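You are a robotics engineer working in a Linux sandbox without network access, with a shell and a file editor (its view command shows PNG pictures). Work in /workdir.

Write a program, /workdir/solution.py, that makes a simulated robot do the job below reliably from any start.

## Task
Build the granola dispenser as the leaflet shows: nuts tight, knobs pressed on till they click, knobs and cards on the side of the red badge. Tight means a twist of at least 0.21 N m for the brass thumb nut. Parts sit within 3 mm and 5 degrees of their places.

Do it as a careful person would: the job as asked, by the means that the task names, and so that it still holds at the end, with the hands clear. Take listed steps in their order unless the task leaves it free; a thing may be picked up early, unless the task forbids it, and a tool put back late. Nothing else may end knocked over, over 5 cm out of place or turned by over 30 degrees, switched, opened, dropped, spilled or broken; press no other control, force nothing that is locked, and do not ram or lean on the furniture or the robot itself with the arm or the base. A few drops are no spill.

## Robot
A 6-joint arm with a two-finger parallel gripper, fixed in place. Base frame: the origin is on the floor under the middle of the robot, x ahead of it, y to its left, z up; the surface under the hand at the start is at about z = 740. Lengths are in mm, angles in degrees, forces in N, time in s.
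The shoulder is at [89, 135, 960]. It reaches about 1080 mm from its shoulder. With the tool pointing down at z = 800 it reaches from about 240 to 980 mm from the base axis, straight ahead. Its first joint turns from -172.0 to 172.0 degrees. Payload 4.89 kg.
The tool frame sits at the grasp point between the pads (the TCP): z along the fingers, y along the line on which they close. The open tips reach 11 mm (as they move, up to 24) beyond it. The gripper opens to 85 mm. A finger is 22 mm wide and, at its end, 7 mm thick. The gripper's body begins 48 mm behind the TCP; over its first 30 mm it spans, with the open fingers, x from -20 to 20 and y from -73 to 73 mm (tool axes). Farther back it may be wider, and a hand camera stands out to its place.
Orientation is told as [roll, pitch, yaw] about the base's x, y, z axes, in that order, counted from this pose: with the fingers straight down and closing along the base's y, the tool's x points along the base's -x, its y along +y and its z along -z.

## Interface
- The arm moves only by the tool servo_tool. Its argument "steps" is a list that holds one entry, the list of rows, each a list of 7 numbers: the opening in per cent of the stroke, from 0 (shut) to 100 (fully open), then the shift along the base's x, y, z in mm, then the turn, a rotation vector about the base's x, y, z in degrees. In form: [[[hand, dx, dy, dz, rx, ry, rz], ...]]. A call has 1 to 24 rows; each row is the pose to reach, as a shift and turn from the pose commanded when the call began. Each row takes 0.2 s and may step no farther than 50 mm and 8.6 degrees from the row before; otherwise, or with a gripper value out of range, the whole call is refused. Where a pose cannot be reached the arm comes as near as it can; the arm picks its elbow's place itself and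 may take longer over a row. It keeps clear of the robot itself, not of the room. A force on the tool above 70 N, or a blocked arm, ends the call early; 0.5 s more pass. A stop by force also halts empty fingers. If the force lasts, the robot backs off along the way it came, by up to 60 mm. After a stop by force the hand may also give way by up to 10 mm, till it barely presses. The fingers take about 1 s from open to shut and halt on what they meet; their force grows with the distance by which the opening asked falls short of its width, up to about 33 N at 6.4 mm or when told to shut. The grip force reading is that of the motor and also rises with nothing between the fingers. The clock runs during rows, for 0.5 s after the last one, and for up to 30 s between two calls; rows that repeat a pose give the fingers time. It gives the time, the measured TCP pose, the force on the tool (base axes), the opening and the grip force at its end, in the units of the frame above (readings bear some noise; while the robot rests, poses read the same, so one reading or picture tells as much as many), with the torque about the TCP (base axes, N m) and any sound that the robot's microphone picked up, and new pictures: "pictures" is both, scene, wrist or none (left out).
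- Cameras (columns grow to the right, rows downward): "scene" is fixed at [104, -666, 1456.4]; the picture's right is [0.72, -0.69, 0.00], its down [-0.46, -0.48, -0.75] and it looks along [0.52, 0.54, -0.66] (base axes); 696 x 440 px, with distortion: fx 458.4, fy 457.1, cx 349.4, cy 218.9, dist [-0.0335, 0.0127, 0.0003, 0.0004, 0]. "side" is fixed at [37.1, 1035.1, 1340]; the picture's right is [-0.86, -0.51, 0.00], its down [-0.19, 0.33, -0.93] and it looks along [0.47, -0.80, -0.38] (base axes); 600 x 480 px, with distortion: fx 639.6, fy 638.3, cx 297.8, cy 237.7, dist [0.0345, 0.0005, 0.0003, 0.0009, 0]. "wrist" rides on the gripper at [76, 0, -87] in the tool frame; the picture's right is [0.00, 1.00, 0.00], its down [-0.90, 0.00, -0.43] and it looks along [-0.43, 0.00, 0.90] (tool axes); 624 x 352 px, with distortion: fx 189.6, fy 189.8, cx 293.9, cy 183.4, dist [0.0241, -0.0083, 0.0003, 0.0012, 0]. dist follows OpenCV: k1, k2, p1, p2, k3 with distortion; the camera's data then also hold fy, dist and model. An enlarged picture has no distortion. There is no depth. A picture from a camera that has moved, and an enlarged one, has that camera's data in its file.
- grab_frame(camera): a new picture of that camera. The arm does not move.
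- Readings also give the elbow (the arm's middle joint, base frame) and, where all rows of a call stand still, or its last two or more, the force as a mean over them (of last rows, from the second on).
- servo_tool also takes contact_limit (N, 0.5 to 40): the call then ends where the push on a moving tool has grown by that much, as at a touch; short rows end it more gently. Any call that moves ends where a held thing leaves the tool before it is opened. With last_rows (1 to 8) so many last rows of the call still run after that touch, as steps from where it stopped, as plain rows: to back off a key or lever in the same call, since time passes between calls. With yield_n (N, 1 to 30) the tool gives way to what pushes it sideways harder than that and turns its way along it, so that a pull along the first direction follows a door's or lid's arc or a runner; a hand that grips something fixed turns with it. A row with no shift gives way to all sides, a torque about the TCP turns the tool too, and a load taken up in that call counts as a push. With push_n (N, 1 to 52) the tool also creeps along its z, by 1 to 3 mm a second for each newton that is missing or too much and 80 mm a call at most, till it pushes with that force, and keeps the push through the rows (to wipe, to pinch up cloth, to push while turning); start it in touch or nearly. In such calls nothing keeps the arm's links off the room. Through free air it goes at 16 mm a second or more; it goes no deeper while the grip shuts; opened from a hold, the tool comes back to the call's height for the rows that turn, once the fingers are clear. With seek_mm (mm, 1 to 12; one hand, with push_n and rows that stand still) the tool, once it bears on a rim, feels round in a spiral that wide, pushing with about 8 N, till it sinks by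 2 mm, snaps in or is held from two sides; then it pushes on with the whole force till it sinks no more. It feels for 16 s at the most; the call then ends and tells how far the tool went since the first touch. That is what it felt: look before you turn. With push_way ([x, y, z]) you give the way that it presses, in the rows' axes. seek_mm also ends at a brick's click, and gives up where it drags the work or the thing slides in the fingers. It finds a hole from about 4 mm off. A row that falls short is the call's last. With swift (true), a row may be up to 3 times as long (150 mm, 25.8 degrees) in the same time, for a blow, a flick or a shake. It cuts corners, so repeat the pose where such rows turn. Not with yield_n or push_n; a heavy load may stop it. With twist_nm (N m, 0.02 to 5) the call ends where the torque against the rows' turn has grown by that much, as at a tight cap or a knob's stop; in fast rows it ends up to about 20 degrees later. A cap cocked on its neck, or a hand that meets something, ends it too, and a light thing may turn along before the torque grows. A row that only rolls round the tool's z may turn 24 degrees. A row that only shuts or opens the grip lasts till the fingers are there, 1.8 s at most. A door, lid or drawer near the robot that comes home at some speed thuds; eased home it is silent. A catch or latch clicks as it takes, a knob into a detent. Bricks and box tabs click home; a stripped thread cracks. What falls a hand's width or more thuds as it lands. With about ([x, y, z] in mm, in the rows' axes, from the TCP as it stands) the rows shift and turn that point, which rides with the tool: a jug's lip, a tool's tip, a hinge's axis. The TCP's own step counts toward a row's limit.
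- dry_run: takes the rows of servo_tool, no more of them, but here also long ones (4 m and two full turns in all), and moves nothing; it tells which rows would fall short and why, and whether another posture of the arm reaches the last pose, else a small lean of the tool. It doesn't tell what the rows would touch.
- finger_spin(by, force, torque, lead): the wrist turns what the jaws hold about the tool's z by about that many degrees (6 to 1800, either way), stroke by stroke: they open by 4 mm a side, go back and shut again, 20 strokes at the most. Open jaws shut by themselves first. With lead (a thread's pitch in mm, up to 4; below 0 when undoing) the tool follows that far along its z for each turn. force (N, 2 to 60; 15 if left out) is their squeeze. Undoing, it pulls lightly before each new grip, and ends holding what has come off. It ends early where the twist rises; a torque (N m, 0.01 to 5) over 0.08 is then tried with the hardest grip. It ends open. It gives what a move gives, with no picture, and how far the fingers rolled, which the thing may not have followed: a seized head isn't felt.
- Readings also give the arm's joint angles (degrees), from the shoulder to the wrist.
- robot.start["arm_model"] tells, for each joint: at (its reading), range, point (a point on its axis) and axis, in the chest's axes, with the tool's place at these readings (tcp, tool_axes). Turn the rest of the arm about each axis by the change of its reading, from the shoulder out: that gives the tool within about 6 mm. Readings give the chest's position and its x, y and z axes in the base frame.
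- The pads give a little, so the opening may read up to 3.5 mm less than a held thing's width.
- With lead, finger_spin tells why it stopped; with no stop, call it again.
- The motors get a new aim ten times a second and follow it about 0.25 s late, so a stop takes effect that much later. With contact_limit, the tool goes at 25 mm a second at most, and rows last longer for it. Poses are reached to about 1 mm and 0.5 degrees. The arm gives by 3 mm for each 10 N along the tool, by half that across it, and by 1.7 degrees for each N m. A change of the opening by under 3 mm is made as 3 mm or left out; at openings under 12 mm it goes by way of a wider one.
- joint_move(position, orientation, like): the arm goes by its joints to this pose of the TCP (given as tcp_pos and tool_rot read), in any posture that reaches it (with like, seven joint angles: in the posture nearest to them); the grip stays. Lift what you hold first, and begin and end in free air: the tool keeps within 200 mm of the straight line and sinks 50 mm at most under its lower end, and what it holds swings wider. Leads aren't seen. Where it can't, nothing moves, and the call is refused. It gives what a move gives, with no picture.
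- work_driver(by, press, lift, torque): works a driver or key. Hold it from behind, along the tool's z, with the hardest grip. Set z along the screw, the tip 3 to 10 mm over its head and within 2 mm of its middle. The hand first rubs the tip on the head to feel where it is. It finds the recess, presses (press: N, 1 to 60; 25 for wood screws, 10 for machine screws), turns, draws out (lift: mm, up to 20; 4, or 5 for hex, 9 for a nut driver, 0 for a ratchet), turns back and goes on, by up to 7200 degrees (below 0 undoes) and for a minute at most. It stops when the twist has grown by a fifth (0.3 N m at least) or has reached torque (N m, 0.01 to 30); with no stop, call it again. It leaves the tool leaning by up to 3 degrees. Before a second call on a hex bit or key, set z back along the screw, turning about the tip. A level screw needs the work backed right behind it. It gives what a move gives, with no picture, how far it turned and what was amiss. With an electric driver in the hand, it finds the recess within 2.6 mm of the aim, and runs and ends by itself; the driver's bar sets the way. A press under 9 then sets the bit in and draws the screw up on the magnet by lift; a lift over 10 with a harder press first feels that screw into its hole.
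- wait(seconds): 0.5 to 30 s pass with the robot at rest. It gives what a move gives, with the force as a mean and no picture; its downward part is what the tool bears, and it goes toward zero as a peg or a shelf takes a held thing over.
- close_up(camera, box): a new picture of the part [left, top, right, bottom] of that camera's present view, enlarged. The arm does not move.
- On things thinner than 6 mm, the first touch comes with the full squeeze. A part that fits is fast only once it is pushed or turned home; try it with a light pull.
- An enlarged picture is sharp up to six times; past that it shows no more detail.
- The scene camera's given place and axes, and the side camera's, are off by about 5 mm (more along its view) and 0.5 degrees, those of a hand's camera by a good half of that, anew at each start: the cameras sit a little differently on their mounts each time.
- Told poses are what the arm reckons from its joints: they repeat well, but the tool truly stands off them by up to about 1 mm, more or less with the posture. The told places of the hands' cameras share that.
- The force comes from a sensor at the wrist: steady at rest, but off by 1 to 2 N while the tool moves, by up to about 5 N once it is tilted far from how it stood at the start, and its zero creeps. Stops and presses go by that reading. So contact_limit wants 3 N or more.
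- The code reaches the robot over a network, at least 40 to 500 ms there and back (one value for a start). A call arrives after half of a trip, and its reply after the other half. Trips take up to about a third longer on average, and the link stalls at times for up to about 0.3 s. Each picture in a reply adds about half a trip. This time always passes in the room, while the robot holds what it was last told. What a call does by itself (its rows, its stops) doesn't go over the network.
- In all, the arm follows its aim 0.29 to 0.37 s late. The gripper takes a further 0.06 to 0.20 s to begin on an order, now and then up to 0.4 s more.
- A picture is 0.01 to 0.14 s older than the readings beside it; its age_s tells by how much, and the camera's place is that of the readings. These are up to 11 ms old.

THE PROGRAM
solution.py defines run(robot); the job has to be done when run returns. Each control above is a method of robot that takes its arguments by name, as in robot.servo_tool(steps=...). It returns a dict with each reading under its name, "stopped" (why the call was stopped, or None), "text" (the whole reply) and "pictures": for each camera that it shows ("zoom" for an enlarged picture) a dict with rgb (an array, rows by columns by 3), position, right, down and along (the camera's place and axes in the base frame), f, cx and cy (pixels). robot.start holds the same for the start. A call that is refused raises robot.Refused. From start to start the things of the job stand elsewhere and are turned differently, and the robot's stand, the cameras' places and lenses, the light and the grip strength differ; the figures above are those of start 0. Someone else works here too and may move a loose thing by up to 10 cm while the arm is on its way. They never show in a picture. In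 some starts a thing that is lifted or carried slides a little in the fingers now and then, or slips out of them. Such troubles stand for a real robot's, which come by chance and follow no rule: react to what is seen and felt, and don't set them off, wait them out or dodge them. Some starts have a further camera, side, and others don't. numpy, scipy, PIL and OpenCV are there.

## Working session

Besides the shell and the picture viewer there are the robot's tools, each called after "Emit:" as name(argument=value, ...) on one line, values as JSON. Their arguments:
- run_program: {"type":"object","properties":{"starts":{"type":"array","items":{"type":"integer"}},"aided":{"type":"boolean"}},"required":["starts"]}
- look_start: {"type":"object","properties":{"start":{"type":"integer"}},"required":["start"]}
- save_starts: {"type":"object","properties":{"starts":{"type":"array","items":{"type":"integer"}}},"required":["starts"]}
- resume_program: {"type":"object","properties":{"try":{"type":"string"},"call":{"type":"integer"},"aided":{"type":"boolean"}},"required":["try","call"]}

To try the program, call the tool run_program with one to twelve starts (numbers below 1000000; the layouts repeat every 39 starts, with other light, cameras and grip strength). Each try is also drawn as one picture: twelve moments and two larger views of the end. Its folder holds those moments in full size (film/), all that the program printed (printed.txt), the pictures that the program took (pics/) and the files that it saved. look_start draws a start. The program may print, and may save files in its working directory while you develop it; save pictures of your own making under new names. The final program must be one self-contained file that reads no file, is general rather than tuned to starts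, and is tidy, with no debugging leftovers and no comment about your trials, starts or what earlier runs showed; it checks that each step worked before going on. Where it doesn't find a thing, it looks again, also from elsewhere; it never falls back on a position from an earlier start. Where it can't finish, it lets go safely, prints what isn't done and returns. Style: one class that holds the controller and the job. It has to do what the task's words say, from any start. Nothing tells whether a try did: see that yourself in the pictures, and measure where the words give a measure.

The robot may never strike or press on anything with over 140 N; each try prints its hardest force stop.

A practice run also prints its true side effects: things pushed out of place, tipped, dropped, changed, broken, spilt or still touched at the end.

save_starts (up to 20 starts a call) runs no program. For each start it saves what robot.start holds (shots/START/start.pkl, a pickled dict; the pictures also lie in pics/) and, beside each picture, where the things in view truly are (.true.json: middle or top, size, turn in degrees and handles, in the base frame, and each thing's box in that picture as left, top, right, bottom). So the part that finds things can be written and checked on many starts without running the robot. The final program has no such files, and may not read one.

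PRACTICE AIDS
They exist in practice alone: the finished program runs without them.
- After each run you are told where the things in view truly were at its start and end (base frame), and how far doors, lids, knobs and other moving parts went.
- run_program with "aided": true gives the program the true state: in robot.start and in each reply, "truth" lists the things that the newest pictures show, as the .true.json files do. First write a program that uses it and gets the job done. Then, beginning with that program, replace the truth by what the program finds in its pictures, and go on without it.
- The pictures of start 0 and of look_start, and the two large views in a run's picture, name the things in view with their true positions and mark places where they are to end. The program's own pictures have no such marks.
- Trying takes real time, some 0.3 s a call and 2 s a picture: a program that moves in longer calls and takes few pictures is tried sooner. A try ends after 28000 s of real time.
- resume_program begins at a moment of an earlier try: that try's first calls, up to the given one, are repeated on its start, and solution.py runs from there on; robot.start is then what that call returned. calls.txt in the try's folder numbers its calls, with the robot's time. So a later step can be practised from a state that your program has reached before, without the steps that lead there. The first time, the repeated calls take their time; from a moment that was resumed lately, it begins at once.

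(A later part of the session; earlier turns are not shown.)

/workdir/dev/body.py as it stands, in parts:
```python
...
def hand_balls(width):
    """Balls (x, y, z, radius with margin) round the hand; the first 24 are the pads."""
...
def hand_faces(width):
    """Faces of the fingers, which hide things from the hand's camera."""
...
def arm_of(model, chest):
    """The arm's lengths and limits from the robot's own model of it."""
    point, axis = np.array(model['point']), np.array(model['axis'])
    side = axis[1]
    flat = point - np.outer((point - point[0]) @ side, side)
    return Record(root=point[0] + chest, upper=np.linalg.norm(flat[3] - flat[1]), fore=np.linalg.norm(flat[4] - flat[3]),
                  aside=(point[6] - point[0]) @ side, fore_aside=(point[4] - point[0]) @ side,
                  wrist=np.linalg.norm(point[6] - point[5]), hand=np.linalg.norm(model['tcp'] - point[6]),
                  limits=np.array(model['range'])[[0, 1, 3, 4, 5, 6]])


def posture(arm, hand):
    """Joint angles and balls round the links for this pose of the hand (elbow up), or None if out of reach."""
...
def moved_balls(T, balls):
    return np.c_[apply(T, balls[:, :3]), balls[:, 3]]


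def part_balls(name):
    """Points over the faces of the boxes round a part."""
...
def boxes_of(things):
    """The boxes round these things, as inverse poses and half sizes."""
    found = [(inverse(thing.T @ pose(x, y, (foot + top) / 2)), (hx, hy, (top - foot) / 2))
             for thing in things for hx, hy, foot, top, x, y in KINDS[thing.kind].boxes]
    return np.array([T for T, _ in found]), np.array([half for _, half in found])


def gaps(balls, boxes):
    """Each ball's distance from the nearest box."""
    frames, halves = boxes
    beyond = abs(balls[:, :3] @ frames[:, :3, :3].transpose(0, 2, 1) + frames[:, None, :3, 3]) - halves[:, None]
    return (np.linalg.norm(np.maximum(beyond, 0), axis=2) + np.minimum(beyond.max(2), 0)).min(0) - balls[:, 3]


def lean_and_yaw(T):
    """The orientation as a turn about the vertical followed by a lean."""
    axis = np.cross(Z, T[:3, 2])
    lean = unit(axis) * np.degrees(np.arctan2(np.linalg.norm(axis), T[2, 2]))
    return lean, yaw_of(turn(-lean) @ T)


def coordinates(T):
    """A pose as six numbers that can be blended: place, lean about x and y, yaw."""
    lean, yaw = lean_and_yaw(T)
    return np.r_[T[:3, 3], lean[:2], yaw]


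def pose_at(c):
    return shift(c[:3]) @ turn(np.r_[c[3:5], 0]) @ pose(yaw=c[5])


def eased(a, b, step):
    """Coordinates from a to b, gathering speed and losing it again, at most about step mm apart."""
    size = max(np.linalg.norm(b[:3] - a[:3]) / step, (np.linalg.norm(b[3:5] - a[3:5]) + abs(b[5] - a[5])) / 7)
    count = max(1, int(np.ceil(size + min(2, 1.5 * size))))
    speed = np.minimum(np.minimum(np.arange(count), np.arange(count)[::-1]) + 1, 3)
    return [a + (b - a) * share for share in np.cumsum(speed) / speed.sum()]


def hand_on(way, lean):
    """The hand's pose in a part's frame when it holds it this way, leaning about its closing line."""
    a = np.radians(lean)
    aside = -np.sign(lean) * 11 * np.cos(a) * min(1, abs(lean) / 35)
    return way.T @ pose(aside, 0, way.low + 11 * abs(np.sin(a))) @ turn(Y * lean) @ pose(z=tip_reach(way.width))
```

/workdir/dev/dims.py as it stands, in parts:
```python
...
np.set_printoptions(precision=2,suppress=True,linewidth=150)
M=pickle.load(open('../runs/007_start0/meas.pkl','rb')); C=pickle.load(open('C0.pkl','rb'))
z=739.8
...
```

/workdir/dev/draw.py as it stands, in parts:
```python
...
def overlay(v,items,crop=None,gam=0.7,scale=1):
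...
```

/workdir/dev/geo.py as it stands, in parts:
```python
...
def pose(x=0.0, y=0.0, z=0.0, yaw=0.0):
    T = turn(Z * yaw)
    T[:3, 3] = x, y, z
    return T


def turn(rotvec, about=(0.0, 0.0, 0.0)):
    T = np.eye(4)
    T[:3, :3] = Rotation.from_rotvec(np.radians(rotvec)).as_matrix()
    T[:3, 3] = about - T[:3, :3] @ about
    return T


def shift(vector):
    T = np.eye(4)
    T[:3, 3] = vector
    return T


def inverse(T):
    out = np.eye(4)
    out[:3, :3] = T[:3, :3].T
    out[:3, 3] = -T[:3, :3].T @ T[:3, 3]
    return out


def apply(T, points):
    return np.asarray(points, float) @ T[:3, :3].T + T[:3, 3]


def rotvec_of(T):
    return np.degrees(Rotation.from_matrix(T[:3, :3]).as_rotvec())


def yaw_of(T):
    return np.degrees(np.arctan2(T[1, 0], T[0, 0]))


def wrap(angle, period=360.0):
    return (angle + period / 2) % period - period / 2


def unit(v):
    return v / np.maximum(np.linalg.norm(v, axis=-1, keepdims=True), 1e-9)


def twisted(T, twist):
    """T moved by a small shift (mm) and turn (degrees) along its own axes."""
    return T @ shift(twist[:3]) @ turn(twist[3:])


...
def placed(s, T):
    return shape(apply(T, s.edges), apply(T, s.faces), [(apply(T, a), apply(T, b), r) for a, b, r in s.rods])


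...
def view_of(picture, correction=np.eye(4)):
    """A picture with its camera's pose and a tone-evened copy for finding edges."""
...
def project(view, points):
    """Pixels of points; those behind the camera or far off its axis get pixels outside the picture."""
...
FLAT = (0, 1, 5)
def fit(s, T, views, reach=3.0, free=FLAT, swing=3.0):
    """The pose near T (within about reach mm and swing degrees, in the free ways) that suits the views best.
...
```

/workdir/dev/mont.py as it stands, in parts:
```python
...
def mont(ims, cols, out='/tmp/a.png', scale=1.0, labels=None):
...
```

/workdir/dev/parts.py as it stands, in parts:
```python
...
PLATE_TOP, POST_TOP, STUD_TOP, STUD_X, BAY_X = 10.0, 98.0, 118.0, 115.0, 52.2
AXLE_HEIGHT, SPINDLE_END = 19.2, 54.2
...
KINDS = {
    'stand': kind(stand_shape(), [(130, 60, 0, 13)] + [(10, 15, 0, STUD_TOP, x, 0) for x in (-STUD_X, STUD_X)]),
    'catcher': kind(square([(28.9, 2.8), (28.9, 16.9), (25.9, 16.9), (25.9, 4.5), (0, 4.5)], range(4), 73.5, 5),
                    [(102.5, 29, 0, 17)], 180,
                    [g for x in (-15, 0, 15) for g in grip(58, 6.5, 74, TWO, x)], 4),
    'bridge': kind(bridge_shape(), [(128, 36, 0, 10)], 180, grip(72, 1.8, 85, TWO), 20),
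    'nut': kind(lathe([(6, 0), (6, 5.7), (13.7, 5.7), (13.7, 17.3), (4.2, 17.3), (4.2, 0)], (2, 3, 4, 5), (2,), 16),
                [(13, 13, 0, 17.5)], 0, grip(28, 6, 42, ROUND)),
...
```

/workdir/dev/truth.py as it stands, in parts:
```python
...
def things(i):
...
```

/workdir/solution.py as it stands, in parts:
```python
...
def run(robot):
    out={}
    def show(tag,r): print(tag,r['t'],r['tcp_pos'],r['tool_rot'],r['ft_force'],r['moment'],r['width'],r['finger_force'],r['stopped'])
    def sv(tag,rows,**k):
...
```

```bash
cd /workdir/dev; python3 - <<'E'
s=open('body.py').read()
s=s.replace("wrist=np.linalg.norm(point[6] - point[5]), hand=np.linalg.norm(model['tcp'] - point[6]),","wrist=(point[5] - point[6]) @ axis[5], hand=(model['tcp'] - point[5]) @ axis[6],")
open('body.py','w').write(s)
from body import *
import pickle
np.set_printoptions(precision=2,suppress=True,linewidth=150)
d=pickle.load(open('../shots/0/start.pkl','rb'))
arm=arm_of(d['arm_model'],np.array(d['chest position'])); print(arm.wrist,arm.hand)
M=pickle.load(open('../runs/007_start0/meas.pkl','rb'))
for n,p,r in M[::10]:
    H=shift(r['tcp_pos']); H[:3,:3]=Rotation.from_euler('xyz',r['tool_rot'],degrees=True).as_matrix()
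    q=posture(arm,H); print(r['tool_rot'],r['joint angles'],q and q.joints)
E
cat > ctl.py <<'E'
from body import *


class Trouble(Exception):
    """A step did not work out."""


class DispenserBuilder:
    """Drives the arm and builds the granola dispenser."""

    def __init__(self, robot):
        self.robot = robot
        self.arm = arm_of(robot.start['arm_model'], np.array(robot.start['chest position']))
        self.note(robot.start)
        self.aim = self.hand.copy()
        self.opening = self.width
        self.lens = view_of(robot.start['pictures']['wrist'])
        self.mount = inverse(self.hand) @ self.lens.told
        self.correction = np.eye(4)
        self.table = 740.0
        self.things = []
        self.held = None

    # ------------------------------------------------------------ moving

    def note(self, reply):
        self.hand = shift(reply['tcp_pos'])
        self.hand[:3, :3] = Rotation.from_euler('xyz', reply['tool_rot'], degrees=True).as_matrix()
        self.width, self.force = reply['width'], np.array(reply['ft_force'])
        self.reply = reply
        return reply

    def servo(self, poses, **options):
        """Sends the hand through these poses; returns why it stopped early, or None."""
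        while poses:
            rows = []
            for T in poses[:24]:
                rotvec = rotvec_of(T @ inverse(self.aim))
                if np.linalg.norm(rotvec) > 165:
                    break
                rows.append([self.opening / 0.85, *(T[:3, 3] - self.aim[:3, 3]), *rotvec])
            rows = np.round(rows, 3)
            rows[:, 0] = np.clip(rows[:, 0], 0, 100)
            reply = self.note(self.robot.servo_tool(steps=[rows.tolist()], pictures='none', **options))
            if reply['stopped'] or 'push_n' in options or 'yield_n' in options:
                self.aim = self.hand.copy()
                return reply['stopped']
            self.aim, poses = poses[len(rows) - 1], poses[len(rows):]
        return None

    def line(self, goal, step=30.0, **options):
        a, b = coordinates(self.aim), coordinates(goal)
        b[5] = a[5] + wrap(b[5] - a[5])
        return self.servo([pose_at(c) for c in eased(a, b, step)] + [goal], **options)

    def set_opening(self, width):
        self.opening = width
        return self.servo([self.aim])

    def feel(self, goal, limit=4.0):
        """Creeps toward goal; tells whether something was touched on the way."""
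        a, b = coordinates(self.aim), coordinates(goal)
        b[5] = a[5] + wrap(b[5] - a[5])
        count = int(np.clip(np.linalg.norm(b[:3] - a[:3]) / 2, 1, 24))
        return self.servo([pose_at(c) for c in np.linspace(a, b, count + 1)[1:]], contact_limit=limit)

    def trim(self, goal, tolerance=0.35):
        """Takes out what the joints' friction left of the way to goal; returns the lead that the aim needs."""
        for _ in range(3):
            error = goal @ inverse(self.hand)
            miss, twist = goal[:3, 3] - self.hand[:3, 3], rotvec_of(error)
            if np.linalg.norm(miss) < tolerance and np.linalg.norm(twist) < 0.25:
                break
            self.servo([shift(0.8 * miss) @ turn(0.8 * twist, self.aim[:3, 3]) @ self.aim] * 2)
        return self.aim @ inverse(self.hand)

    # ------------------------------------------------------------ planning

    def obstacles(self, *but):
        return boxes_of([t for t in self.things if t is not self.held and not any(t is other for other in but)])

    def room(self, hand, width, boxes, load=None):
        """Least gap of the pads and of all else to the boxes and the table; None if out of reach."""
        arm = posture(self.arm, hand)
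        if arm is None:
            return None
        balls = np.vstack([moved_balls(hand, hand_balls(width)), arm.balls] + ([] if load is None else [moved_balls(hand, load)]))
        gap = np.minimum(gaps(balls, boxes), balls[:, 2] - balls[:, 3] - self.table)
        return gap[:24].min(), gap[24:].min()

    def load(self):
        return None if self.held is None else moved_balls(inverse(self.held.grasp), part_balls(self.held.kind))

    def route(self, start, goal, width, load=None):
        """Corners of a clear way from start to goal: up, across and down, as low as is safe."""
        boxes = self.obstacles()
        a, b = coordinates(start), coordinates(goal)
        ends = [self.room(T, width, boxes, load) for T in (start, goal)]
        if ends[1] is None:
            return None
        need = [min(min(end) - 0.5, 12) if end else -np.inf for end in ends]
        arms = [posture(self.arm, T) for T in (start, goal)]
        expected = wrap(b[5] - a[5]) if arms[0] is None else (arms[1].joints - arms[0].joints) @ (1, 0, 0, 0, 0, -1)
        b[5] = a[5] + expected + wrap(b[5] - a[5] - expected)

        def clear(p, q, least):
            count = 2 + int(np.linalg.norm(q[:3] - p[:3]) / 15 + (np.linalg.norm(q[3:5] - p[3:5]) + abs(q[5] - p[5])) / 8)
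            rooms = (self.room(pose_at(c), width, boxes, load) for c in np.linspace(p, q, count)[1:])
            return all(room is not None and min(room) >= least for room in rooms)

        def raised(c, height):
            top = c.copy()
            top[2] = max(height, c[2])
            for _ in range(25):
                if posture(self.arm, pose_at(top)):
                    break
                top[:2] -= 10 * unit(top[:2] - self.arm.root[:2])
            return top

        for least in (20, 8):
            for height in np.arange(min(a[2], b[2]), self.table + 520, 25):
                over_a, over_b = raised(a, height), raised(b, height)
                if not clear(over_b, b, min(need[1], least)) or not clear(a, over_a, min(need[0], least)):
                    continue
                middle = raised((over_a + over_b) / 2, height)
                across = min(least, *need) if np.linalg.norm(a[:2] - b[:2]) < 30 and abs(a[5] - b[5]) < 10 else least
                for way in ([over_a, over_b], [over_a, middle, over_b]):
                    if all(clear(p, q, across) for p, q in zip(way, way[1:])):
                        return [a] + way + [b]
        return None

    def travel(self, goal, opening=None):
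        """Takes the hand, and what it holds, to goal by a clear way."""
        width = self.width if opening is None else max(opening, self.width)
        corners = self.route(self.aim, goal, width, self.load())
        if corners is None:
            raise Trouble('no clear way for the arm')
        if opening is not None:
            self.opening = opening
        step = 30 if self.held else 42
        path = [pose_at(c) for p, q in zip(corners, corners[1:]) if abs(q - p).max() > 1e-6 for c in eased(p, q, step)]
        stopped = self.servo(path + [goal])
        if stopped:
            raise Trouble('the arm was stopped on its way: ' + stopped)

    # ------------------------------------------------------------ looking

    def look(self, points=None, margin=6.0):
        """A picture from the hand's camera, enlarged to these points if any are given."""
        if points is None:
            picture = self.robot.grab_frame(camera='wrist')['pictures']['wrist']
        else:
            self.lens.T = self.hand @ self.mount @ self.correction
            size = np.array(self.lens.size)
            pixels = np.clip(project(self.lens, points), 0, size)
            half = size / 2 * np.clip(((np.ptp(pixels, axis=0) + 2 * margin) / size).max(), 1 / 6, 1)
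            middle = np.clip((pixels.min(0) + pixels.max(0)) / 2, half, size - half)
            box = [int(v) for v in np.r_[middle - half, middle + half]]
            picture = self.robot.close_up(camera='wrist', box=box)['pictures']['zoom']
        view = view_of(picture, self.correction)
        view.hand = view.told @ inverse(self.mount)
        view.blockers = apply(view.hand, hand_faces(self.width))
        return view

    def look_at(self, *things):
        return self.look(np.vstack([apply(t.T, part_balls(t.kind)[:, :3]) for t in things]))
E
cat > build.py <<'E'
import sys,re
out=''
for f in sys.argv[1:]:
    s=open('/workdir/dev/'+f).read()
    s=re.sub(r'^from (geo|parts|body|ctl|find|job) import \*\n+','',s,flags=re.M)
    out+=('\n' if s.startswith('    ') else '\n\n' if out else '')+s
open('/workdir/solution.py','w').write(out)
compile(out,'s','exec')
E
cat > t1.py <<'E'
import pickle
np.set_printoptions(precision=2,suppress=True,linewidth=150)
def fmt(T): return '%s rv%s'%(T[:3,3],rotvec_of(T))
SAVE=[]
def setup(robot):
    j=DispenserBuilder(robot)
    j.correction=twisted(np.eye(4),np.array([0.65,-2.02,-1.54,-0.39,-0.18,-0.37])); j.table=z=740
    def add(k,T): t=Record(kind=k,T=T); j.things.append(t); return t
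    S=add('stand',pose(745.6,-49.3,z,-89.74))
    for k,x,y,yaw in[('catcher',520,-50,-90),('bridge',608,-49,-90.6),('chute',696,134,-77),('chute',666,-236,-126),('housing',660,225,-88),('housing',936,-423,-177),('seal',686,373,106),('seal',532,-344,78),('hopper',808,167,-88),('hopper',801.6,-274.4,-58),('lid',818,301,-91),('lid',745,-430,-98),('knob',544,230,0),('nut',456,143,0),('holder',623,-363,-87),('nut',610,385,0)]:
        add(k,pose(x,y,z,yaw))
    add('wheel',pose(546,141,z,-79)@pose(y=11)); add('wheel',pose(548,-231,z,-98))
    add('card',pose(601,-365,z+5,-87)); add('card',pose(645,-363,z+5,-87))
    return j,S
def st(j,tag): print('  ',tag,fmt(j.hand),'F',j.force,'w',j.width,j.reply['finger_force'],j.reply['stopped'],[l for l in j.reply['text'].split('\n') if 'sound' in l or 'hear' in l or 'click' in l])
def pick(j,part,way,lean=0):
    K=KINDS[part.kind]; G=hand_on(way,lean)
    j.travel(shift(Z*70)@part.T@G,way.opening)
    v=j.look_at(part); part.T,sc=fit(K.shape,part.T,[v],6,FLAT if K.period else (0,1)); SAVE.append((part.kind,v,part.T))
    print(part.kind,'seen',fmt(part.T),round(sc,2))
    goal=part.T@G
    j.line(shift(Z*25)@goal); j.feel(goal,5); j.trim(goal); st(j,'at')
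    j.set_opening(0); st(j,'shut')
    part.grasp=inverse(part.T)@j.hand; j.held=part
    j.line(shift(Z*50)@j.aim,15); st(j,'lifted')
def inhand(j):
    part=j.held; K=KINDS[part.kind]; part.T=j.hand@inverse(part.grasp)
    v=j.look_at(part); F=v.hand@pose(z=-15); s=placed(K.shape,inverse(F)@v.hand@inverse(part.grasp))
    F2,sc=fit(s,F,[v],2,(0,1,2,4)); print('  inhand',fmt(inverse(F)@F2),round(sc,2)); SAVE.append((part.kind,v,F2@inverse(F)@v.hand@inverse(part.grasp)))
def put(j,goal,release=True):
    part=j.held; K=KINDS[part.kind]; H=goal@part.grasp
    j.travel(shift(Z*(K.depth+25))@H); inhand(j)
    near=shift(Z*(K.depth+3))@H
    j.line(near); lead=j.trim(near); st(j,'near')
    j.feel(shift(-Z*4)@lead@H,6); st(j,'touch'); print('   short by',j.hand[:3,3]-H[:3,3])
    if release: rel(j,goal)
def rel(j,goal):
    part=j.held; K=KINDS[part.kind]
    j.set_opening(min(85,j.width+14)); j.held=None; j.line(shift(Z*70)@j.aim); part.T=goal
    v=j.look_at(part); part.T,sc=fit(K.shape,goal,[v],2,(0,1,2,5) if K.period else (0,1,2)); SAVE.append((part.kind,v,part.T))
    print('  placed off by',fmt(inverse(goal)@part.T),round(sc,2))
def get(j,k,i=0): return [t for t in j.things if t.kind==k][i]
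def wayfor(part,yaw,sel=lambda w:True):
    return min([w for w in KINDS[part.kind].grips if sel(w)],key=lambda w:abs(wrap(yaw_of(part.T@w.T)-yaw)))
def run(robot):
    j,S=setup(robot)
    try:
        j.travel(pose(720,-49,960,0)); v=j.look_at(S); S.T,sc=fit(KINDS['stand'].shape,S.T,[v],3); print('stand',fmt(S.T),sc); SAVE.append(('stand',v,S.T))
        p=get(j,'catcher'); pick(j,p,KINDS['catcher'].grips[4]); put(j,S.T@pose(z=10))
        p=B=get(j,'bridge'); pick(j,p,KINDS['bridge'].grips[0]); put(j,S.T@pose(z=98))
        p=get(j,'nut'); pick(j,p,wayfor(p,0)); put(j,S.T@pose(-115,0,118,90),False)
        for i in range(3):
            r=j.note(robot.finger_spin(by=1800,force=20,torque=0.3,lead=1.25)); print(r['text']); j.aim=j.hand.copy(); j.opening=j.width
    finally:
        for k,v,T in SAVE: del v.tone
        pickle.dump(SAVE,open('save.pkl','wb'))
E
python3 build.py geo.py parts.py body.py ctl.py t1.py
```

```text
99.91092999999994 241.98402
[-0.1, 9.9, 0.1] [-16.1, 24.1, 0.0, 87.2, 101.8, 92.9, -16.0] [-16.13  24.06  87.21 101.79  92.85 -16.  ]
[0.0, -20.2, 90.1] [-25.8, 30.9, 0.0, 73.5, 95.3, 71.9, -117.4] [ -25.8    30.92   73.53   95.33   71.9  -117.36]
[0.0, -29.8, 110.2] [-41.3, 45.0, 0.0, 56.6, 74.9, 76.2, -154.7] [ -41.27   44.96   56.64   74.9    76.27 -154.74]
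[0.2, -45.0, 29.9] [-56.2, 25.9, 0.0, 95.6, 125.0, 45.1, -84.8] [-56.21  25.89  95.53 125.02  45.11 -84.71]
[0.3, -45.1, 29.9] [-74.9, 21.7, 0.0, 101.2, 108.1, 46.8, -110.8] [ -74.93   21.69  101.1   107.99   46.89 -110.82]
[0.0, -30.1, 110.1] [-19.6, 4.2, 0.0, 120.5, 104.3, 67.4, -133.8] [ -19.62    4.18  120.46  104.32   67.31 -133.84]
```

Emit:
run_program(starts=[0])

```text
start 0: the program ran to its end; ended at 255 s after 54 calls; force stops 0; side effects: none; picture: runs/009_start0/film.png
truly, at the start (base frame, mm): crumb catcher middle [520.0, -50.0, 748.0], turned -90.0 degrees; wooden bridge middle [608.0, -49.0, 745.0], turned -91.0 degrees; dispenser chute middle [696.0, 134.0, 758.0], turned -77.0 degrees; wheel housing middle [660.0, 225.0, 770.0], turned -88.0 degrees; hopper seal middle [686.0, 373.0, 747.0], turned 106.0 degrees; clear hopper middle [804.0, 166.0, 792.0], turned -88.0 degrees; hopper lid middle [818.0, 301.0, 754.0], turned -91.0 degrees; paddle wheel middle [546.0, 141.0, 759.0], turned -79.0 degrees; orange granola card middle [601.0, -365.0, 771.0], turned -87.0 degrees; dispenser chute middle [666.0, -236.0, 758.0], turned -126.0 degrees; wheel housing middle [936.0, -423.0, 770.0], turned -177.0 degrees; hopper seal middle [532.0, -344.0, 747.0], turned 78.0 degrees; clear hopper middle [798.0, -277.0, 792.0], turned -58.0 degrees; hopper lid middle [745.0, -430.0, 754.0], turned -98.0 degrees; paddle wheel middle [537.0, -230.0, 759.0], turned -98.0 degrees; teal muesli card middle [645.0, -363.0, 771.0], turned -87.0 degrees
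truly, at the end (base frame, mm): crumb catcher middle [746.0, -50.0, 759.0], turned -90.0 degrees; wooden bridge middle [746.0, -50.0, 843.0], turned -90.0 degrees; dispenser chute middle [696.0, 134.0, 758.0], turned -77.0 degrees; wheel housing middle [660.0, 225.0, 770.0], turned -88.0 degrees; hopper seal middle [686.0, 373.0, 747.0], turned 106.0 degrees; clear hopper middle [804.0, 166.0, 792.0], turned -88.0 degrees; hopper lid middle [818.0, 301.0, 754.0], turned -91.0 degrees; paddle wheel middle [546.0, 141.0, 759.0], turned -79.0 degrees; orange granola card middle [601.0, -365.0, 771.0], turned -87.0 degrees; dispenser chute middle [666.0, -236.0, 758.0], turned -126.0 degrees; wheel housing middle [936.0, -423.0, 770.0], turned -177.0 degrees; hopper seal middle [532.0, -344.0, 747.0], turned 78.0 degrees; clear hopper middle [798.0, -277.0, 792.0], turned -58.0 degrees; hopper lid middle [745.0, -430.0, 754.0], turned -98.0 degrees; paddle wheel middle [537.0, -230.0, 759.0], turned -98.0 degrees; teal muesli card middle [645.0, -363.0, 771.0], turned -87.0 degrees
0.2  0.1 -1.8] w 72.0 32.3 None []
  inhand [ 0.81  0.04 -0.55] rv[0.   0.24 0.  ] 0.79
   near [745.3 -49.1 878.1] rv[ -0.39   0.23 -89.6 ] F [ 0.2  0.1 -0.9] w 72.0 32.3 None []
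   touch [745.4 -48.8 855.8] rv[ -0.16  -0.   -89.6 ] F [ 0.2 -0.1  0.5] w 72.0 32.5 stopped in row 13: the force on the tool changed by as much as was asked; the commanded pose now lies on the row's line, as far along as the tool got []
   short by [0.14 0.04 0.3 ]
  placed off by [ 0.44 -0.09 -0.23] rv[ 0.    0.   -0.02] 0.71
nut seen [455.88 143.29 740.  ] rv[0. 0. 0.] 0.81
   at [456.1 143.3 770.8] rv[-0.1  0.4  0.2] F [ 0.2 -0.2  0.1] w 42.4 0.0 None []
   shut [456.2 143.3 770.9] rv[-0.1  0.4  0.2] F [0.4 0.3 0. ] w 27.6 32.8 None []
   lifted [455.7 143.4 819.9] rv[-0.1  0.4  0.2] F [ 0.1  0.  -1.6] w 27.6 32.4 None []
  inhand [-0.39  0.51  1.18] rv[-0.   2.3  0. ] 0.86
   near [745.1  65.6 891.8] rv[-0.1  0.4  0.2] F [-0.3 -0.2 -0.4] w 27.6 33.3 None []
   touch [745.1  65.5 886.2] rv[-0.1  0.4  0.4] F [ 0.  -0.2  0.5] w 27.6 32.3 stopped in row 3: the force on the tool changed by as much as was asked; the commanded pose now lies on the row's line, as far along as the tool got []
   short by [-0.19 -0.17 -2.7 ]
t: 155.2
tcp_pos: [744.2, 64.9, 883.4]
tool_rot: [-0.8, -0.1, -159.7]
ft_force: [0.1, -0.3, -0.1]
mean force: [0.2, -0.21, 0.06]
moment: [0.03, 0.01, 0.0]
width: 41.6
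finger_force: 0.1
joint angles: [-6.1, 33.2, 0.0, 85.8, 118.5, 89.3, 153.6]
elbow: [291.8, -18.2, 1316.1]
chest position: [-0.1, -0.1, 959.9]
chest axes: [[1.0, 0.0, 0.0], [0.0, 1.0, 0.0], [0.0, 0.0, 1.0]]
fingers rolled: 1060.0
strokes: 7
t: 220.1
tcp_pos: [745.3, 65.1, 881.4]
tool_rot: [-0.8, -0.1, -159.7]
ft_force: [-0.2, -0.3, 0.3]
mean force: [-0.06, -0.2, 0.13]
moment: [0.06, -0.04, -0.01]
width: 41.2
finger_force: 0.1
joint angles: [-6.0, 33.4, 0.0, 85.7, 118.6, 89.3, 153.7]
elbow: [293.0, -18.1, 1315.2]
chest position: [-0.1, -0.1, 959.9]
chest axes: [[1.0, 0.0, 0.0], [0.0, 1.0, 0.0], [0.0, 0.0, 1.0]]
fingers rolled: 900.0
strokes: 6
t: 255.1
tcp_pos: [744.9, 65.2, 881.1]
tool_rot: [0.6, 0.4, -19.6]
ft_force: [-0.4, -0.2, -0.1]
mean force: [0.01, -0.21, -0.18]
moment: [0.01, -0.06, 0.0]
width: 41.6
finger_force: 0.1
joint angles: [-6.0, 33.3, 0.0, 86.0, 119.0, 89.3, 13.6]
elbow: [293.0, -18.1, 1315.2]
chest position: [-0.1, -0.1, 959.9]
chest axes: [[1.0, 0.0, 0.0], [0.0, 1.0, 0.0], [0.0, 0.0, 1.0]]
fingers rolled: 200.0
strokes: 4
stopped: the twist at the wrist rose to the torque asked for
```

```bash
cd /workdir; head -18 runs/009_start0/printed.txt | cut -c1-170; tail -8 runs/009_start0/calls.txt; cd dev; python3 - <<'E'
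s=open('t1.py').read()
i=s.index('def run(robot):')
s=s[:i]+'''
def run(robot):
    import os; print(os.getcwd(), os.path.exists('/workdir/dev/C0.pkl'))
    j,S=setup(robot)
    try:
        j.travel(pose(720,-49,960,0))
        p=get(j,'catcher'); pick(j,p,KINDS['catcher'].grips[4]); put(j,S.T@pose(z=10))
        p=B=get(j,'bridge'); pick(j,p,KINDS['bridge'].grips[0]); put(j,S.T@pose(z=98))
        for i,x in((0,-115),(1,115)):
            p=get(j,'nut',i)
            if i:
                j.travel(pose(600,380,900,0)); v=j.look(); hsv=cv2.cvtColor(v.rgb,cv2.COLOR_RGB2HSV); m=(hsv[...,0]>17)&(hsv[...,0]<32)&(hsv[...,1]>130)&(hsv[...,2]>120); m[:,:220]=0
                uv=np.median(np.argwhere(m),0)[::-1]; d=v.T[:3,:3]@np.r_[(uv-v.c)/v.f,1]; P=v.T[:3,3]+d*(757-v.T[2,3])/d[2]; p.T=pose(P[0],P[1],740); print(P)
            pick(j,p,wayfor(p,0)); put(j,S.T@pose(x,0,118,90),False)
            for i in range(4):
                r=j.note(robot.finger_spin(by=1800,force=20,torque=0.3,lead=1.25)); print(r['tcp_pos'],r['fingers rolled'],r['stopped']); j.aim=j.hand.copy(); j.opening=j.width
                if r['stopped']: break
            rel(j,S.T@pose(x,0,108))
        C=get(j,'chute'); pick(j,C,wayfor(C,0)); put(j,B.T@pose(-BAY_X,0,10-22.4,wrap(yaw_of(C.T)-yaw_of(B.T)-wrap(yaw_of(C.T)-yaw_of(B.T),90))))
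        Hs=get(j,'housing'); pick(j,Hs,wayfor(Hs,0)); g=C.T.copy(); g[:3,:3]=B.T[:3,:3]; put(j,g@pose(z=29.2))
        W=get(j,'wheel'); pick(j,W,wayfor(W,0)); put(j,Hs.T@pose(z=32.6-AXLE_HEIGHT))
        K=get(j,'knob'); pick(j,K,wayfor(K,-60),45)
        goal=W.T@pose(0,-SPINDLE_END,AXLE_HEIGHT)@turn(X*90)
        best=max(range(0,360,1),key=lambda a:(goal@pose(yaw=a)@K.grasp)[2,2]); goal=goal@pose(yaw=best)
        out=goal[:3,2]; H=goal@K.grasp
        j.travel(shift(out*30)@H); inhand(j)
        j.line(shift(out*3)@H); lead=j.trim(shift(out*3)@H); st(j,'near')
        pickle.dump((lead,H,out,j.aim),open('state.pkl','wb'))
        for lim in(4,8,12):
            j.feel(shift(-out*22)@lead@H,lim); st(j,'touch'); print('   in by',-(j.hand[:3,3]-H[:3,3])@out, j.reply['text'].split('chest axes')[1][60:])
            SAVE.append(('knob',j.look_at(Hs,W),goal))
    finally:
        for k,v,T in SAVE: del v.tone
        pickle.dump(SAVE,open('save.pkl','wb'))
'''
open('t1.py','w').write(s)
E
python3 build.py geo.py parts.py body.py ctl.py t1.py
```

```text
stand [745.44 -49.35 740.  ] rv[  0.     0.   -89.77] 0.7067627203393576
catcher seen [520.05 -49.66 740.  ] rv[  0.     0.   -89.84] 0.88
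   at [520.6 -65.  766. ] rv[ -0.16  -0.16 -89.9 ] F [-0.1  0.   0. ] w 74.4 0.0 None []
   shut [520.6 -65.  766.3] rv[ -0.16  -0.16 -89.9 ] F [0.  0.  0.7] w 58.0 32.9 None []
   lifted [520.5 -65.1 815.9] rv[ -0.24  -0.24 -89.9 ] F [ 0.1  0.1 -1.5] w 58.0 32.4 None []
  inhand [0.   0.72 0.41] rv[ 0.   -0.01 -0.  ] 0.87
   near [746.  -64.8 783. ] rv[ -0.24  -0.24 -89.9 ] F [ 0.2  0.  -0.7] w 58.0 32.1 None []
   touch [745.9 -64.8 777.4] rv[ -0.24  -0.24 -89.9 ] F [0.  0.  0.9] w 58.0 32.1 stopped in row 5: the force on the tool changed by as much as was asked; the commanded p
   short by [-0.11 -0.11  1.1 ]
  placed off by [-0.43  0.52  1.06] rv[0.   0.   0.01] 0.74
bridge seen [608.57 -48.4  740.  ] rv[ -0.    -0.   -90.66] 0.8
   at [608.4 -47.9 757.3] rv[ -0.16   0.   -90.5 ] F [ 0.2 -0.1 -0.1] w 85.2 0.0 None []
   shut [608.4 -47.9 757.5] rv[ -0.16   0.   -90.5 ] F [-0.4  0.2  0.6] w 72.0 32.9 None []
   lifted [608.3 -47.8 806.9] rv[ -0.16   0.   -90.5 ] F [-0.2  0.1 -1.8] w 72.0 32.3 None []
  inhand [ 0.81  0.04 -0.55] rv[0.   0.24 0.  ] 0.79
   near [745.3 -49.1 878.1] rv[ -0.39   0.23 -89.6 ] F [ 0.2  0.1 -0.9] w 72.0 32.3 None []
   touch [745.4 -48.8 855.8] rv[ -0.16  -0.   -89.6 ] F [ 0.2 -0.1  0.5] w 72.0 32.5 stopped in row 13: the force on the tool changed by as much as was asked; the command
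   short by [0.14 0.04 0.3 ]
47 85.4 s servo_tool
48 85.5 s close_up
49 87.0 s servo_tool
50 88.2 s servo_tool
51 89.7 s servo_tool
52 155.2 s finger_spin
53 220.1 s finger_spin
54 255.1 s finger_spin
```

Emit:
run_program(starts=[0])

```text
start 0: the program ran to its end; ended at 584 s after 154 calls; force stops 1, the hardest at 88 N; side effects: gd knob0 is still touched; picture: runs/010_start0/film.png
truly, at the start (base frame, mm): crumb catcher middle [520.0, -50.0, 748.0], turned -90.0 degrees; wooden bridge middle [608.0, -49.0, 745.0], turned -91.0 degrees; dispenser chute middle [696.0, 134.0, 758.0], turned -77.0 degrees; wheel housing middle [660.0, 225.0, 770.0], turned -88.0 degrees; hopper seal middle [686.0, 373.0, 747.0], turned 106.0 degrees; clear hopper middle [804.0, 166.0, 792.0], turned -88.0 degrees; hopper lid middle [818.0, 301.0, 754.0], turned -91.0 degrees; paddle wheel middle [546.0, 141.0, 759.0], turned -79.0 degrees; orange granola card middle [601.0, -365.0, 771.0], turned -87.0 degrees; dispenser chute middle [666.0, -236.0, 758.0], turned -126.0 degrees; wheel housing middle [936.0, -423.0, 770.0], turned -177.0 degrees; hopper seal middle [532.0, -344.0, 747.0], turned 78.0 degrees; clear hopper middle [798.0, -277.0, 792.0], turned -58.0 degrees; hopper lid middle [745.0, -430.0, 754.0], turned -98.0 degrees; paddle wheel middle [537.0, -230.0, 759.0], turned -98.0 degrees; teal muesli card middle [645.0, -363.0, 771.0], turned -87.0 degrees
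truly, at the end (base frame, mm): crumb catcher middle [746.0, -53.0, 759.0], turned -89.0 degrees; wooden bridge middle [746.0, -52.0, 843.0], turned -90.0 degrees; dispenser chute middle [701.0, 113.0, 758.0], turned -78.0 degrees; wheel housing middle [761.0, 2.0, 878.0], turned -90.0 degrees; hopper seal middle [686.0, 373.0, 747.0], turned 106.0 degrees; clear hopper middle [804.0, 166.0, 792.0], turned -88.0 degrees; hopper lid middle [818.0, 301.0, 754.0], turned -91.0 degrees; paddle wheel middle [752.0, 3.0, 881.0], turned -90.0 degrees; orange granola card middle [601.0, -365.0, 771.0], turned -87.0 degrees; dispenser chute middle [666.0, -236.0, 758.0], turned -126.0 degrees; wheel housing middle [936.0, -423.0, 770.0], turned -177.0 degrees; hopper seal middle [532.0, -344.0, 747.0], turned 78.0 degrees; clear hopper middle [798.0, -277.0, 792.0], turned -58.0 degrees; hopper lid middle [745.0, -430.0, 754.0], turned -98.0 degrees; paddle wheel middle [537.0, -230.0, 759.0], turned -98.0 degrees; teal muesli card middle [645.0, -363.0, 771.0], turned -87.0 degrees
 0.4] F [-0.3  0.   0.1] w 0.0 18.3 None []
   short by [-0.65 -1.22 -3.6 ]
  placed off by [-1.   -1.13 -3.7 ] rv[0.   0.   0.19] 0.31
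housing seen [660.29 225.15 740.  ] rv[  0.     0.   -87.38] 0.84
   at [660.3 225.3 797.7] rv[ 0.2 -0.1  2.7] F [ 0.  -0.4  0.4] w 72.0 0.0 None []
   shut [660.3 225.3 797.8] rv[ 0.1 -0.1  2.4] F [-0.1 -0.8  0.1] w 58.0 31.3 None []
   lifted [660.2 225.5 847.5] rv[ 0.1 -0.1  2.4] F [-0.2 -0.3 -0.9] w 58.0 31.7 None []
  inhand [-0.39  0.63  0.69] rv[-0.   -0.06  0.  ] 0.83
   near [744.7   3.8 919.4] rv[ 0.2 -0.2  0. ] F [ 0.  -0.5 -0.2] w 58.0 31.9 None []
   touch [743.3   3.8 905.9] rv[ 0.1 -0.1  0. ] F [-0.2 -0.1  1.4] w 58.0 31.9 None []
   short by [-0.9 -0.1 -3.2]
  placed off by [-0.51 -1.18 -2.68] rv[ 0.   0.  -0.1] 0.84
wheel seen [556.69 143.69 740.  ] rv[  0.     0.   -78.78] 0.71
   at [512.4 135.2 773.9] rv[-0.12  0.19 11.6 ] F [ 0.1 -0.7 -0.3] w 29.6 0.1 None []
   shut [512.4 135.2 774. ] rv[-0.12  0.19 11.6 ] F [ 0.2 -0.8 -0.1] w 15.9 33.1 None []
   lifted [511.8 135.  824.2] rv[-0.13  0.29 11.6 ] F [ 0.1 -0.4 -1. ] w 15.9 32.6 None []
  inhand [-0.56  0.8   1.35] rv[-0.   -1.37 -0.  ] 0.72
   near [698.1   4.9 949.2] rv[-0.4 -0.1  0.7] F [ 0.2 -0.1 -0.3] w 15.9 33.0 None []
   touch [697.8   3.  895.6] rv[-0.1  0.2  0.3] F [ 0.3 -0.6  1.3] w 15.9 33.0 stopped in row 24: the force on the tool changed by as much as was asked; the commanded pose now lies on the row's line, as far along as the tool got []
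   short by [-0.1  -1.34 -0.42]
  placed off by [ 0.04 -2.03  3.85] rv[ 0.    0.   -0.28] 0.51
knob seen [544.15 230.03 740.  ] rv[0. 0. 0.] 0.9
   at [548.8 222.5 766.1] rv[ 23.62  40.91 -56.74] F [ 1.4 -3.   0.9] w 48.4 0.0 None []
   shut [548.9 222.4 766.2] rv[ 23.71  40.86 -56.78] F [ 1.5 -2.6  1.3] w 33.5 33.2 None []
   lifted [548.4 222.7 816.3] rv[ 23.71  40.86 -56.78] F [ 1.1 -3.1 -0.3] w 33.5 32.7 None []
  inhand [0.53 0.77 0.24] rv[-0.   -1.11  0.  ] 0.81
   near [657.1   5.  894.1] rv[  0.3  -45.    -0.03] F [-0.8  0.3 -1.7] w 33.5 33.0 None []
   touch [682.4   4.2 893.7] rv[ -0.02 -44.6    0.15] F [-1.2  0.4 -2.1] w 33.5 32.9 None []
   in by 21.834231332046272 so far: 1, the hardest at 88 N
   touch [682.4   4.1 893.9] rv[ -0.02 -44.7    0.15] F [-1.4 -0.1 -2. ] w 33.5 32.6 None []
   in by 21.83425492553936 so far: 1, the hardest at 88 N
   touch [682.4   4.1 893.9] rv[ -0.02 -44.7    0.15] F [-1.4  0.4 -1.6] w 33.5 33.2 None []
   in by 21.83425492553936 so far: 1, the hardest at 88 N
```

```bash
cd /workdir; head -1 runs/010_start0/printed.txt; grep -A32 -m2 "^nut seen" runs/010_start0/printed.txt | head -42 | cut -c1-190; cd dev; cat > showsave.py <<'E'
import sys,pickle
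from body import *; from draw import *; from mont import mont
S=pickle.load(open(sys.argv[1],'rb'))
idx=eval(sys.argv[2]) if len(sys.argv)>2 else range(len(S))
print([(i,s[0]) for i,s in enumerate(S)])
mont([overlay(S[i][1],[(KINDS[S[i][0]].shape,S[i][2])]) for i in idx],int(sys.argv[3]) if len(sys.argv)>3 else 3,labels=list(idx),scale=float(sys.argv[4]) if len(sys.argv)>4 else 0.7)
E
python3 showsave.py ../runs/010_start0/save.pkl "[8,11,12,13,14,17,18,19,20]"
```

```text
/workdir/runs/010_start0 True
nut seen [456.14 143.28 740.  ] rv[0. 0. 0.] 0.81
   at [456.2 143.2 770.1] rv[-0.1  0.  -0.2] F [0.2 0.3 0.4] w 42.4 0.0 None []
   shut [456.  143.2 770.1] rv[-0.1  0.  -0.2] F [0.8 0.3 0.6] w 27.6 32.9 None []
   lifted [455.6 143.4 819.9] rv[-0.1  0.  -0.2] F [ 0.2 -0.1 -1. ] w 27.6 32.7 None []
  inhand [-0.71  0.36  0.87] rv[0.   2.32 0.  ] 0.87
   near [745.   65.6 891. ] rv[-0.1 -0.   0.3] F [ 0.1  0.2 -0.3] w 27.6 32.7 None []
   touch [744.7  65.5 885.7] rv[-0.2 -0.   0.3] F [-0.1  0.5  0.4] w 27.6 32.9 stopped in row 3: the force on the tool changed by as much as was asked; the commanded pose now lies on the row
   short by [-0.24 -0.12 -2.4 ]
[744.6, 65.1, 883.3] 1060.0 None
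[744.9, 65.4, 881.4] 900.0 None
[744.8, 65.1, 881.0] 200.0 the twist at the wrist rose to the torque asked for
  placed off by [-0.5  -1.58  2.77] rv[0. 0. 0.] 0.8
[609.16 357.35 757.  ]
nut seen [612.82 363.75 740.  ] rv[0. 0. 0.] 0.78
   at [612.3 363.4 769.7] rv[0.1 0.  0. ] F [ 0.3 -0.1  0.4] w 42.4 0.1 None []
   shut [612.3 363.4 769.7] rv[0.1 0.  0. ] F [ 0.1 -0.1  0.3] w 27.2 32.7 None []
   lifted [612.1 363.7 820.1] rv[0.1 0.  0. ] F [-0.2 -0.5 -0.9] w 27.2 32.7 None []
  inhand [-0.37  0.2   0.86] rv[-0.    2.09 -0.  ] 0.88
   near [ 745.8 -164.6  890.8] rv[ 0.2 -0.1  0. ] F [-0.3 -0.3 -1.2] w 27.2 33.2 None []
   touch [ 745.1 -164.7  885.2] rv[0.2 0.1 0.5] F [-0.5 -0.3 -0.2] w 27.2 33.2 stopped in row 3: the force on the tool changed by as much as was asked; the commanded pose now lies on the row
   short by [-0.51 -0.05 -2.5 ]
[745.5, -164.5, 881.9] 1080.0 None
[745.2, -164.7, 880.1] 900.0 None
[745.5, -164.9, 879.3] 181.0 the twist at the wrist rose to the torque asked for
  placed off by [-0.67 -1.85  2.88] rv[0. 0. 0.] 0.85
chute seen [695.6  135.04 740.  ] rv[  0.     0.   -77.11] 0.9
   at [699.6 137.3 810.8] rv[-5.29 -2.37 11.9 ] F [-8.  15.3 38.6] w 74.8 7.1 None []
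   shut [698.1 133.2 792.2] rv[-0.45 -0.45 12.7 ] F [-0.1 -0.3  0.1] w 0.0 18.8 None []
   lifted [697.7 133.4 841.7] rv[-0.45 -0.45 12.7 ] F [-0.2 -0.1 -0.5] w 0.0 18.4 None []
  inhand [ 0.44  2.72 -1.49] rv[0.   4.16 0.  ] 0.35
   near [747.7   0.9 903.1] rv[-0.6 -0.2  0.4] F [-0.2 -0.3  0.3] w 0.0 18.6 None []
   touch [746.7  -0.8 874.4] rv[-0.6 -0.2  0.4] F [-0.3  0.   0.1] w 0.0 18.3 None []
   short by [-0.65 -1.22 -3.6 ]
  placed off by [-1.   -1.13 -3.7 ] rv[0.   0.   0.19] 0.31
housing seen [660.29 225.15 740.  ] rv[  0.     0.   -87.38] 0.84
   at [660.3 225.3 797.7] rv[ 0.2 -0.1  2.7] F [ 0.  -0.4  0.4] w 72.0 0.0 None []
   shut [660.3 225.3 797.8] rv[ 0.1 -0.1  2.4] F [-0.1 -0.8  0.1] w 58.0 31.3 None []
   lifted [660.2 225.5 847.5] rv[ 0.1 -0.1  2.4] F [-0.2 -0.3 -0.9] w 58.0 31.7 None []
  inhand [-0.39  0.63  0.69] rv[-0.   -0.06  0.  ] 0.83
   near [744.7   3.8 919.4] rv[ 0.2 -0.2  0. ] F [ 0.  -0.5 -0.2] w 58.0 31.9 None []
   touch [743.3   3.8 905.9] rv[ 0.1 -0.1  0. ] F [-0.2 -0.1  1.4] w 58.0 31.9 None []
   short by [-0.9 -0.1 -3.2]
[(0, 'catcher'), (1, 'catcher'), (2, 'catcher'), (3, 'bridge'), (4, 'bridge'), (5, 'bridge'), (6, 'nut'), (7, 'nut'), (8, 'nut'), (9, 'nut'), (10, 'nut'), (11, 'nut'), (12, 'chute'), (13, 'chute'), (14, 'chute'), (15, 'housing'), (16, 'housing'), (17, 'housing'), (18, 'wheel'), (19, 'wheel'), (20, 'wheel'), (21, 'knob'), (22, 'knob'), (23, 'knob'), (24, 'knob'), (25, 'knob')]
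```

View /tmp/a.png

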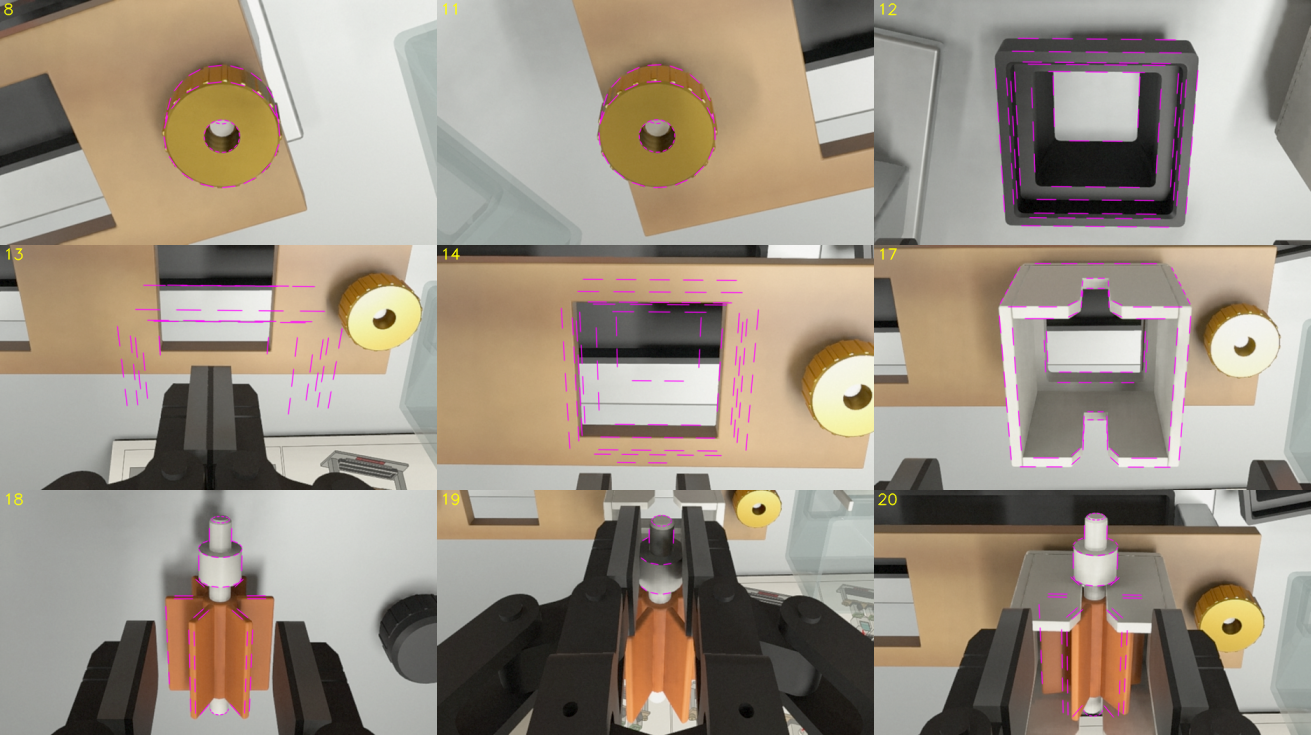

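```bash
cd /workdir/dev; cat > plan.py <<'E'
    # ------------------------------------------------------------ choosing grips

    def comfort(self, hands, width, boxes):
        """A cost for standing at these poses that grows as things come near; None if one can't be taken."""
        rooms = [self.room(hand, width, boxes) for hand in hands]
        if any(room is None or min(room) < 0 for room in rooms):
            return None
        bend = min(posture(self.arm, hand).joints[2] for hand in hands)
        return (max(0, 10 - min(room[1] for room in rooms)) + 2 * max(0, 3 - min(room[0] for room in rooms))
                + max(0, 28 - bend) / 3)

    def choose(self, part, goals, leans, out=Z):
        """The best way to hold the part so that it can go to one of the goals, coming from the side out."""
        boxes, plans = self.obstacles(part), []
        approach = KINDS[part.kind].depth + 25
        for rank, lean in enumerate(leans):
            extra = 0.4 * abs(abs(lean) - abs(leans[0]))
            if plans and min(plan.cost for plan in plans) < extra:
                break
            for way in KINDS[part.kind].grips:
                grasp = hand_on(way, lean)
                take = part.T @ grasp
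                cost = self.comfort([take, shift(Z * 30) @ take, shift(Z * HOVER) @ take], way.opening, boxes)
                if cost is None:
                    continue
                cost += extra + abs(posture(self.arm, take).joints[5]) / 60
                for goal in goals(grasp):
                    put = goal @ grasp
                    more = self.comfort([put, shift(out * approach) @ put, shift(Z * HOVER) @ put], way.opening - 2, boxes)
                    if more is not None:
                        more += abs(posture(self.arm, put).joints[5]) / 40 + np.linalg.norm(lean_and_yaw(put)[0]) / 10
                        plans.append(Record(way=way, lean=lean, grasp=grasp, goal=goal, cost=cost + more))
        return min(plans, key=lambda plan: plan.cost, default=None)
E
sed -i 's/^class Trouble/HOVER = 70.0\n\n\nclass Trouble/' ctl.py
sed -i 's/(13.7, 5.7), (13.7, 17.3)/(13.85, 5.7), (13.85, 17.3)/' parts.py
python3 - <<'E'
s=open('t1.py').read()
s=s.replace("('nut',610,385,0)","('nut',613,364,0)")
s=s.replace("""print('  inhand',fmt(inverse(F)@F2),round(sc,2));""","""print('  inhand',fmt(inverse(F)@F2),round(sc,2)); part.grasp=part.grasp@inverse(v.hand)@F@shift(-(inverse(F)@F2)[:3,3]*[1,1,0])@inverse(F)@v.hand;""")
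s=s.replace("""j.travel(shift(Z*(K.depth+25))@H); inhand(j)""","""j.travel(shift(Z*(K.depth+25))@H); inhand(j); H=goal@part.grasp""")
i=s.index('def run(robot):')
s=s[:i]+'''
LEANS=(0,15,-15,25,-25,35,-35,45,-45)
def do(j,p,goal,release=True):
    per=KINDS[p.kind].period or 30
    pl=j.choose(p,lambda g:[goal@pose(yaw=a) for a in range(0,360,per)],LEANS); print('plan',p.kind,pl.lean,round(pl.cost,1))
    pick(j,p,pl.way,pl.lean); put(j,pl.goal,release)
def run(robot):
    j,S=setup(robot)
    try:
        j.travel(pose(720,-49,960,0))
        do(j,get(j,'catcher'),S.T@pose(z=11))
        B=get(j,'bridge'); do(j,B,S.T@pose(z=98))
        for i,x in((0,-115),(1,115)):
            do(j,get(j,'nut',i),S.T@pose(x,0,118),False)
            for i in range(4):
                r=j.note(robot.finger_spin(by=1800,force=20,torque=0.3,lead=1.25)); print(r['tcp_pos'],r['fingers rolled'],r['stopped']); j.aim=j.hand.copy(); j.opening=j.width
                if r['stopped']: break
            rel(j,S.T@pose(x,0,108))
        def al(T): g=T.copy(); g[:3,:3]=S.T[:3,:3]; return g
        for i,x in((0,-1),(1,1)):
            C=get(j,'chute',i); do(j,C,al(B.T)@pose(x*BAY_X,0,10-22.4))
        for i in(0,1):
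            do(j,get(j,'housing',i),al(get(j,'chute',i).T)@pose(z=29.2))
        for i in(0,1):
            do(j,get(j,'wheel',i),al(get(j,'housing',i).T)@pose(z=32.6-AXLE_HEIGHT))
        W=get(j,'wheel'); Hs=get(j,'housing')
        K=get(j,'knob'); goal=al(Hs.T)@pose(0,-SPINDLE_END,32.6)@turn(X*90); out=goal[:3,2]
        pl=j.choose(K,lambda g:[goal@pose(yaw=max(range(360),key=lambda a:(goal@pose(yaw=a)@g)[2,2]))],(45,),out); goal=pl.goal
        pick(j,K,pl.way,45); H=goal@K.grasp
        j.travel(shift(out*30)@H); inhand(j); H=goal@K.grasp
        j.line(shift(out*3)@H); lead=j.trim(shift(out*3)@H); st(j,'near')
        pickle.dump((j.things,lead,H,out,j.aim,j.mount,j.arm,j.lens),open('state.pkl','wb'))
        for lim in(4,8,12):
            j.feel(shift(-out*20)@lead@H,lim); st(j,'touch'); print('   in by',-(j.hand[:3,3]-H[:3,3])@out, j.reply['text'].split('chest axes')[1][60:])
            SAVE.append(('knob',j.look_at(Hs,W),goal))
    finally:
        for k,v,T in SAVE: del v.tone
        pickle.dump(SAVE,open('save.pkl','wb'))
'''
open('t1.py','w').write(s)
E
python3 build.py geo.py parts.py body.py ctl.py plan.py t1.py
```

```text
(no output)
```

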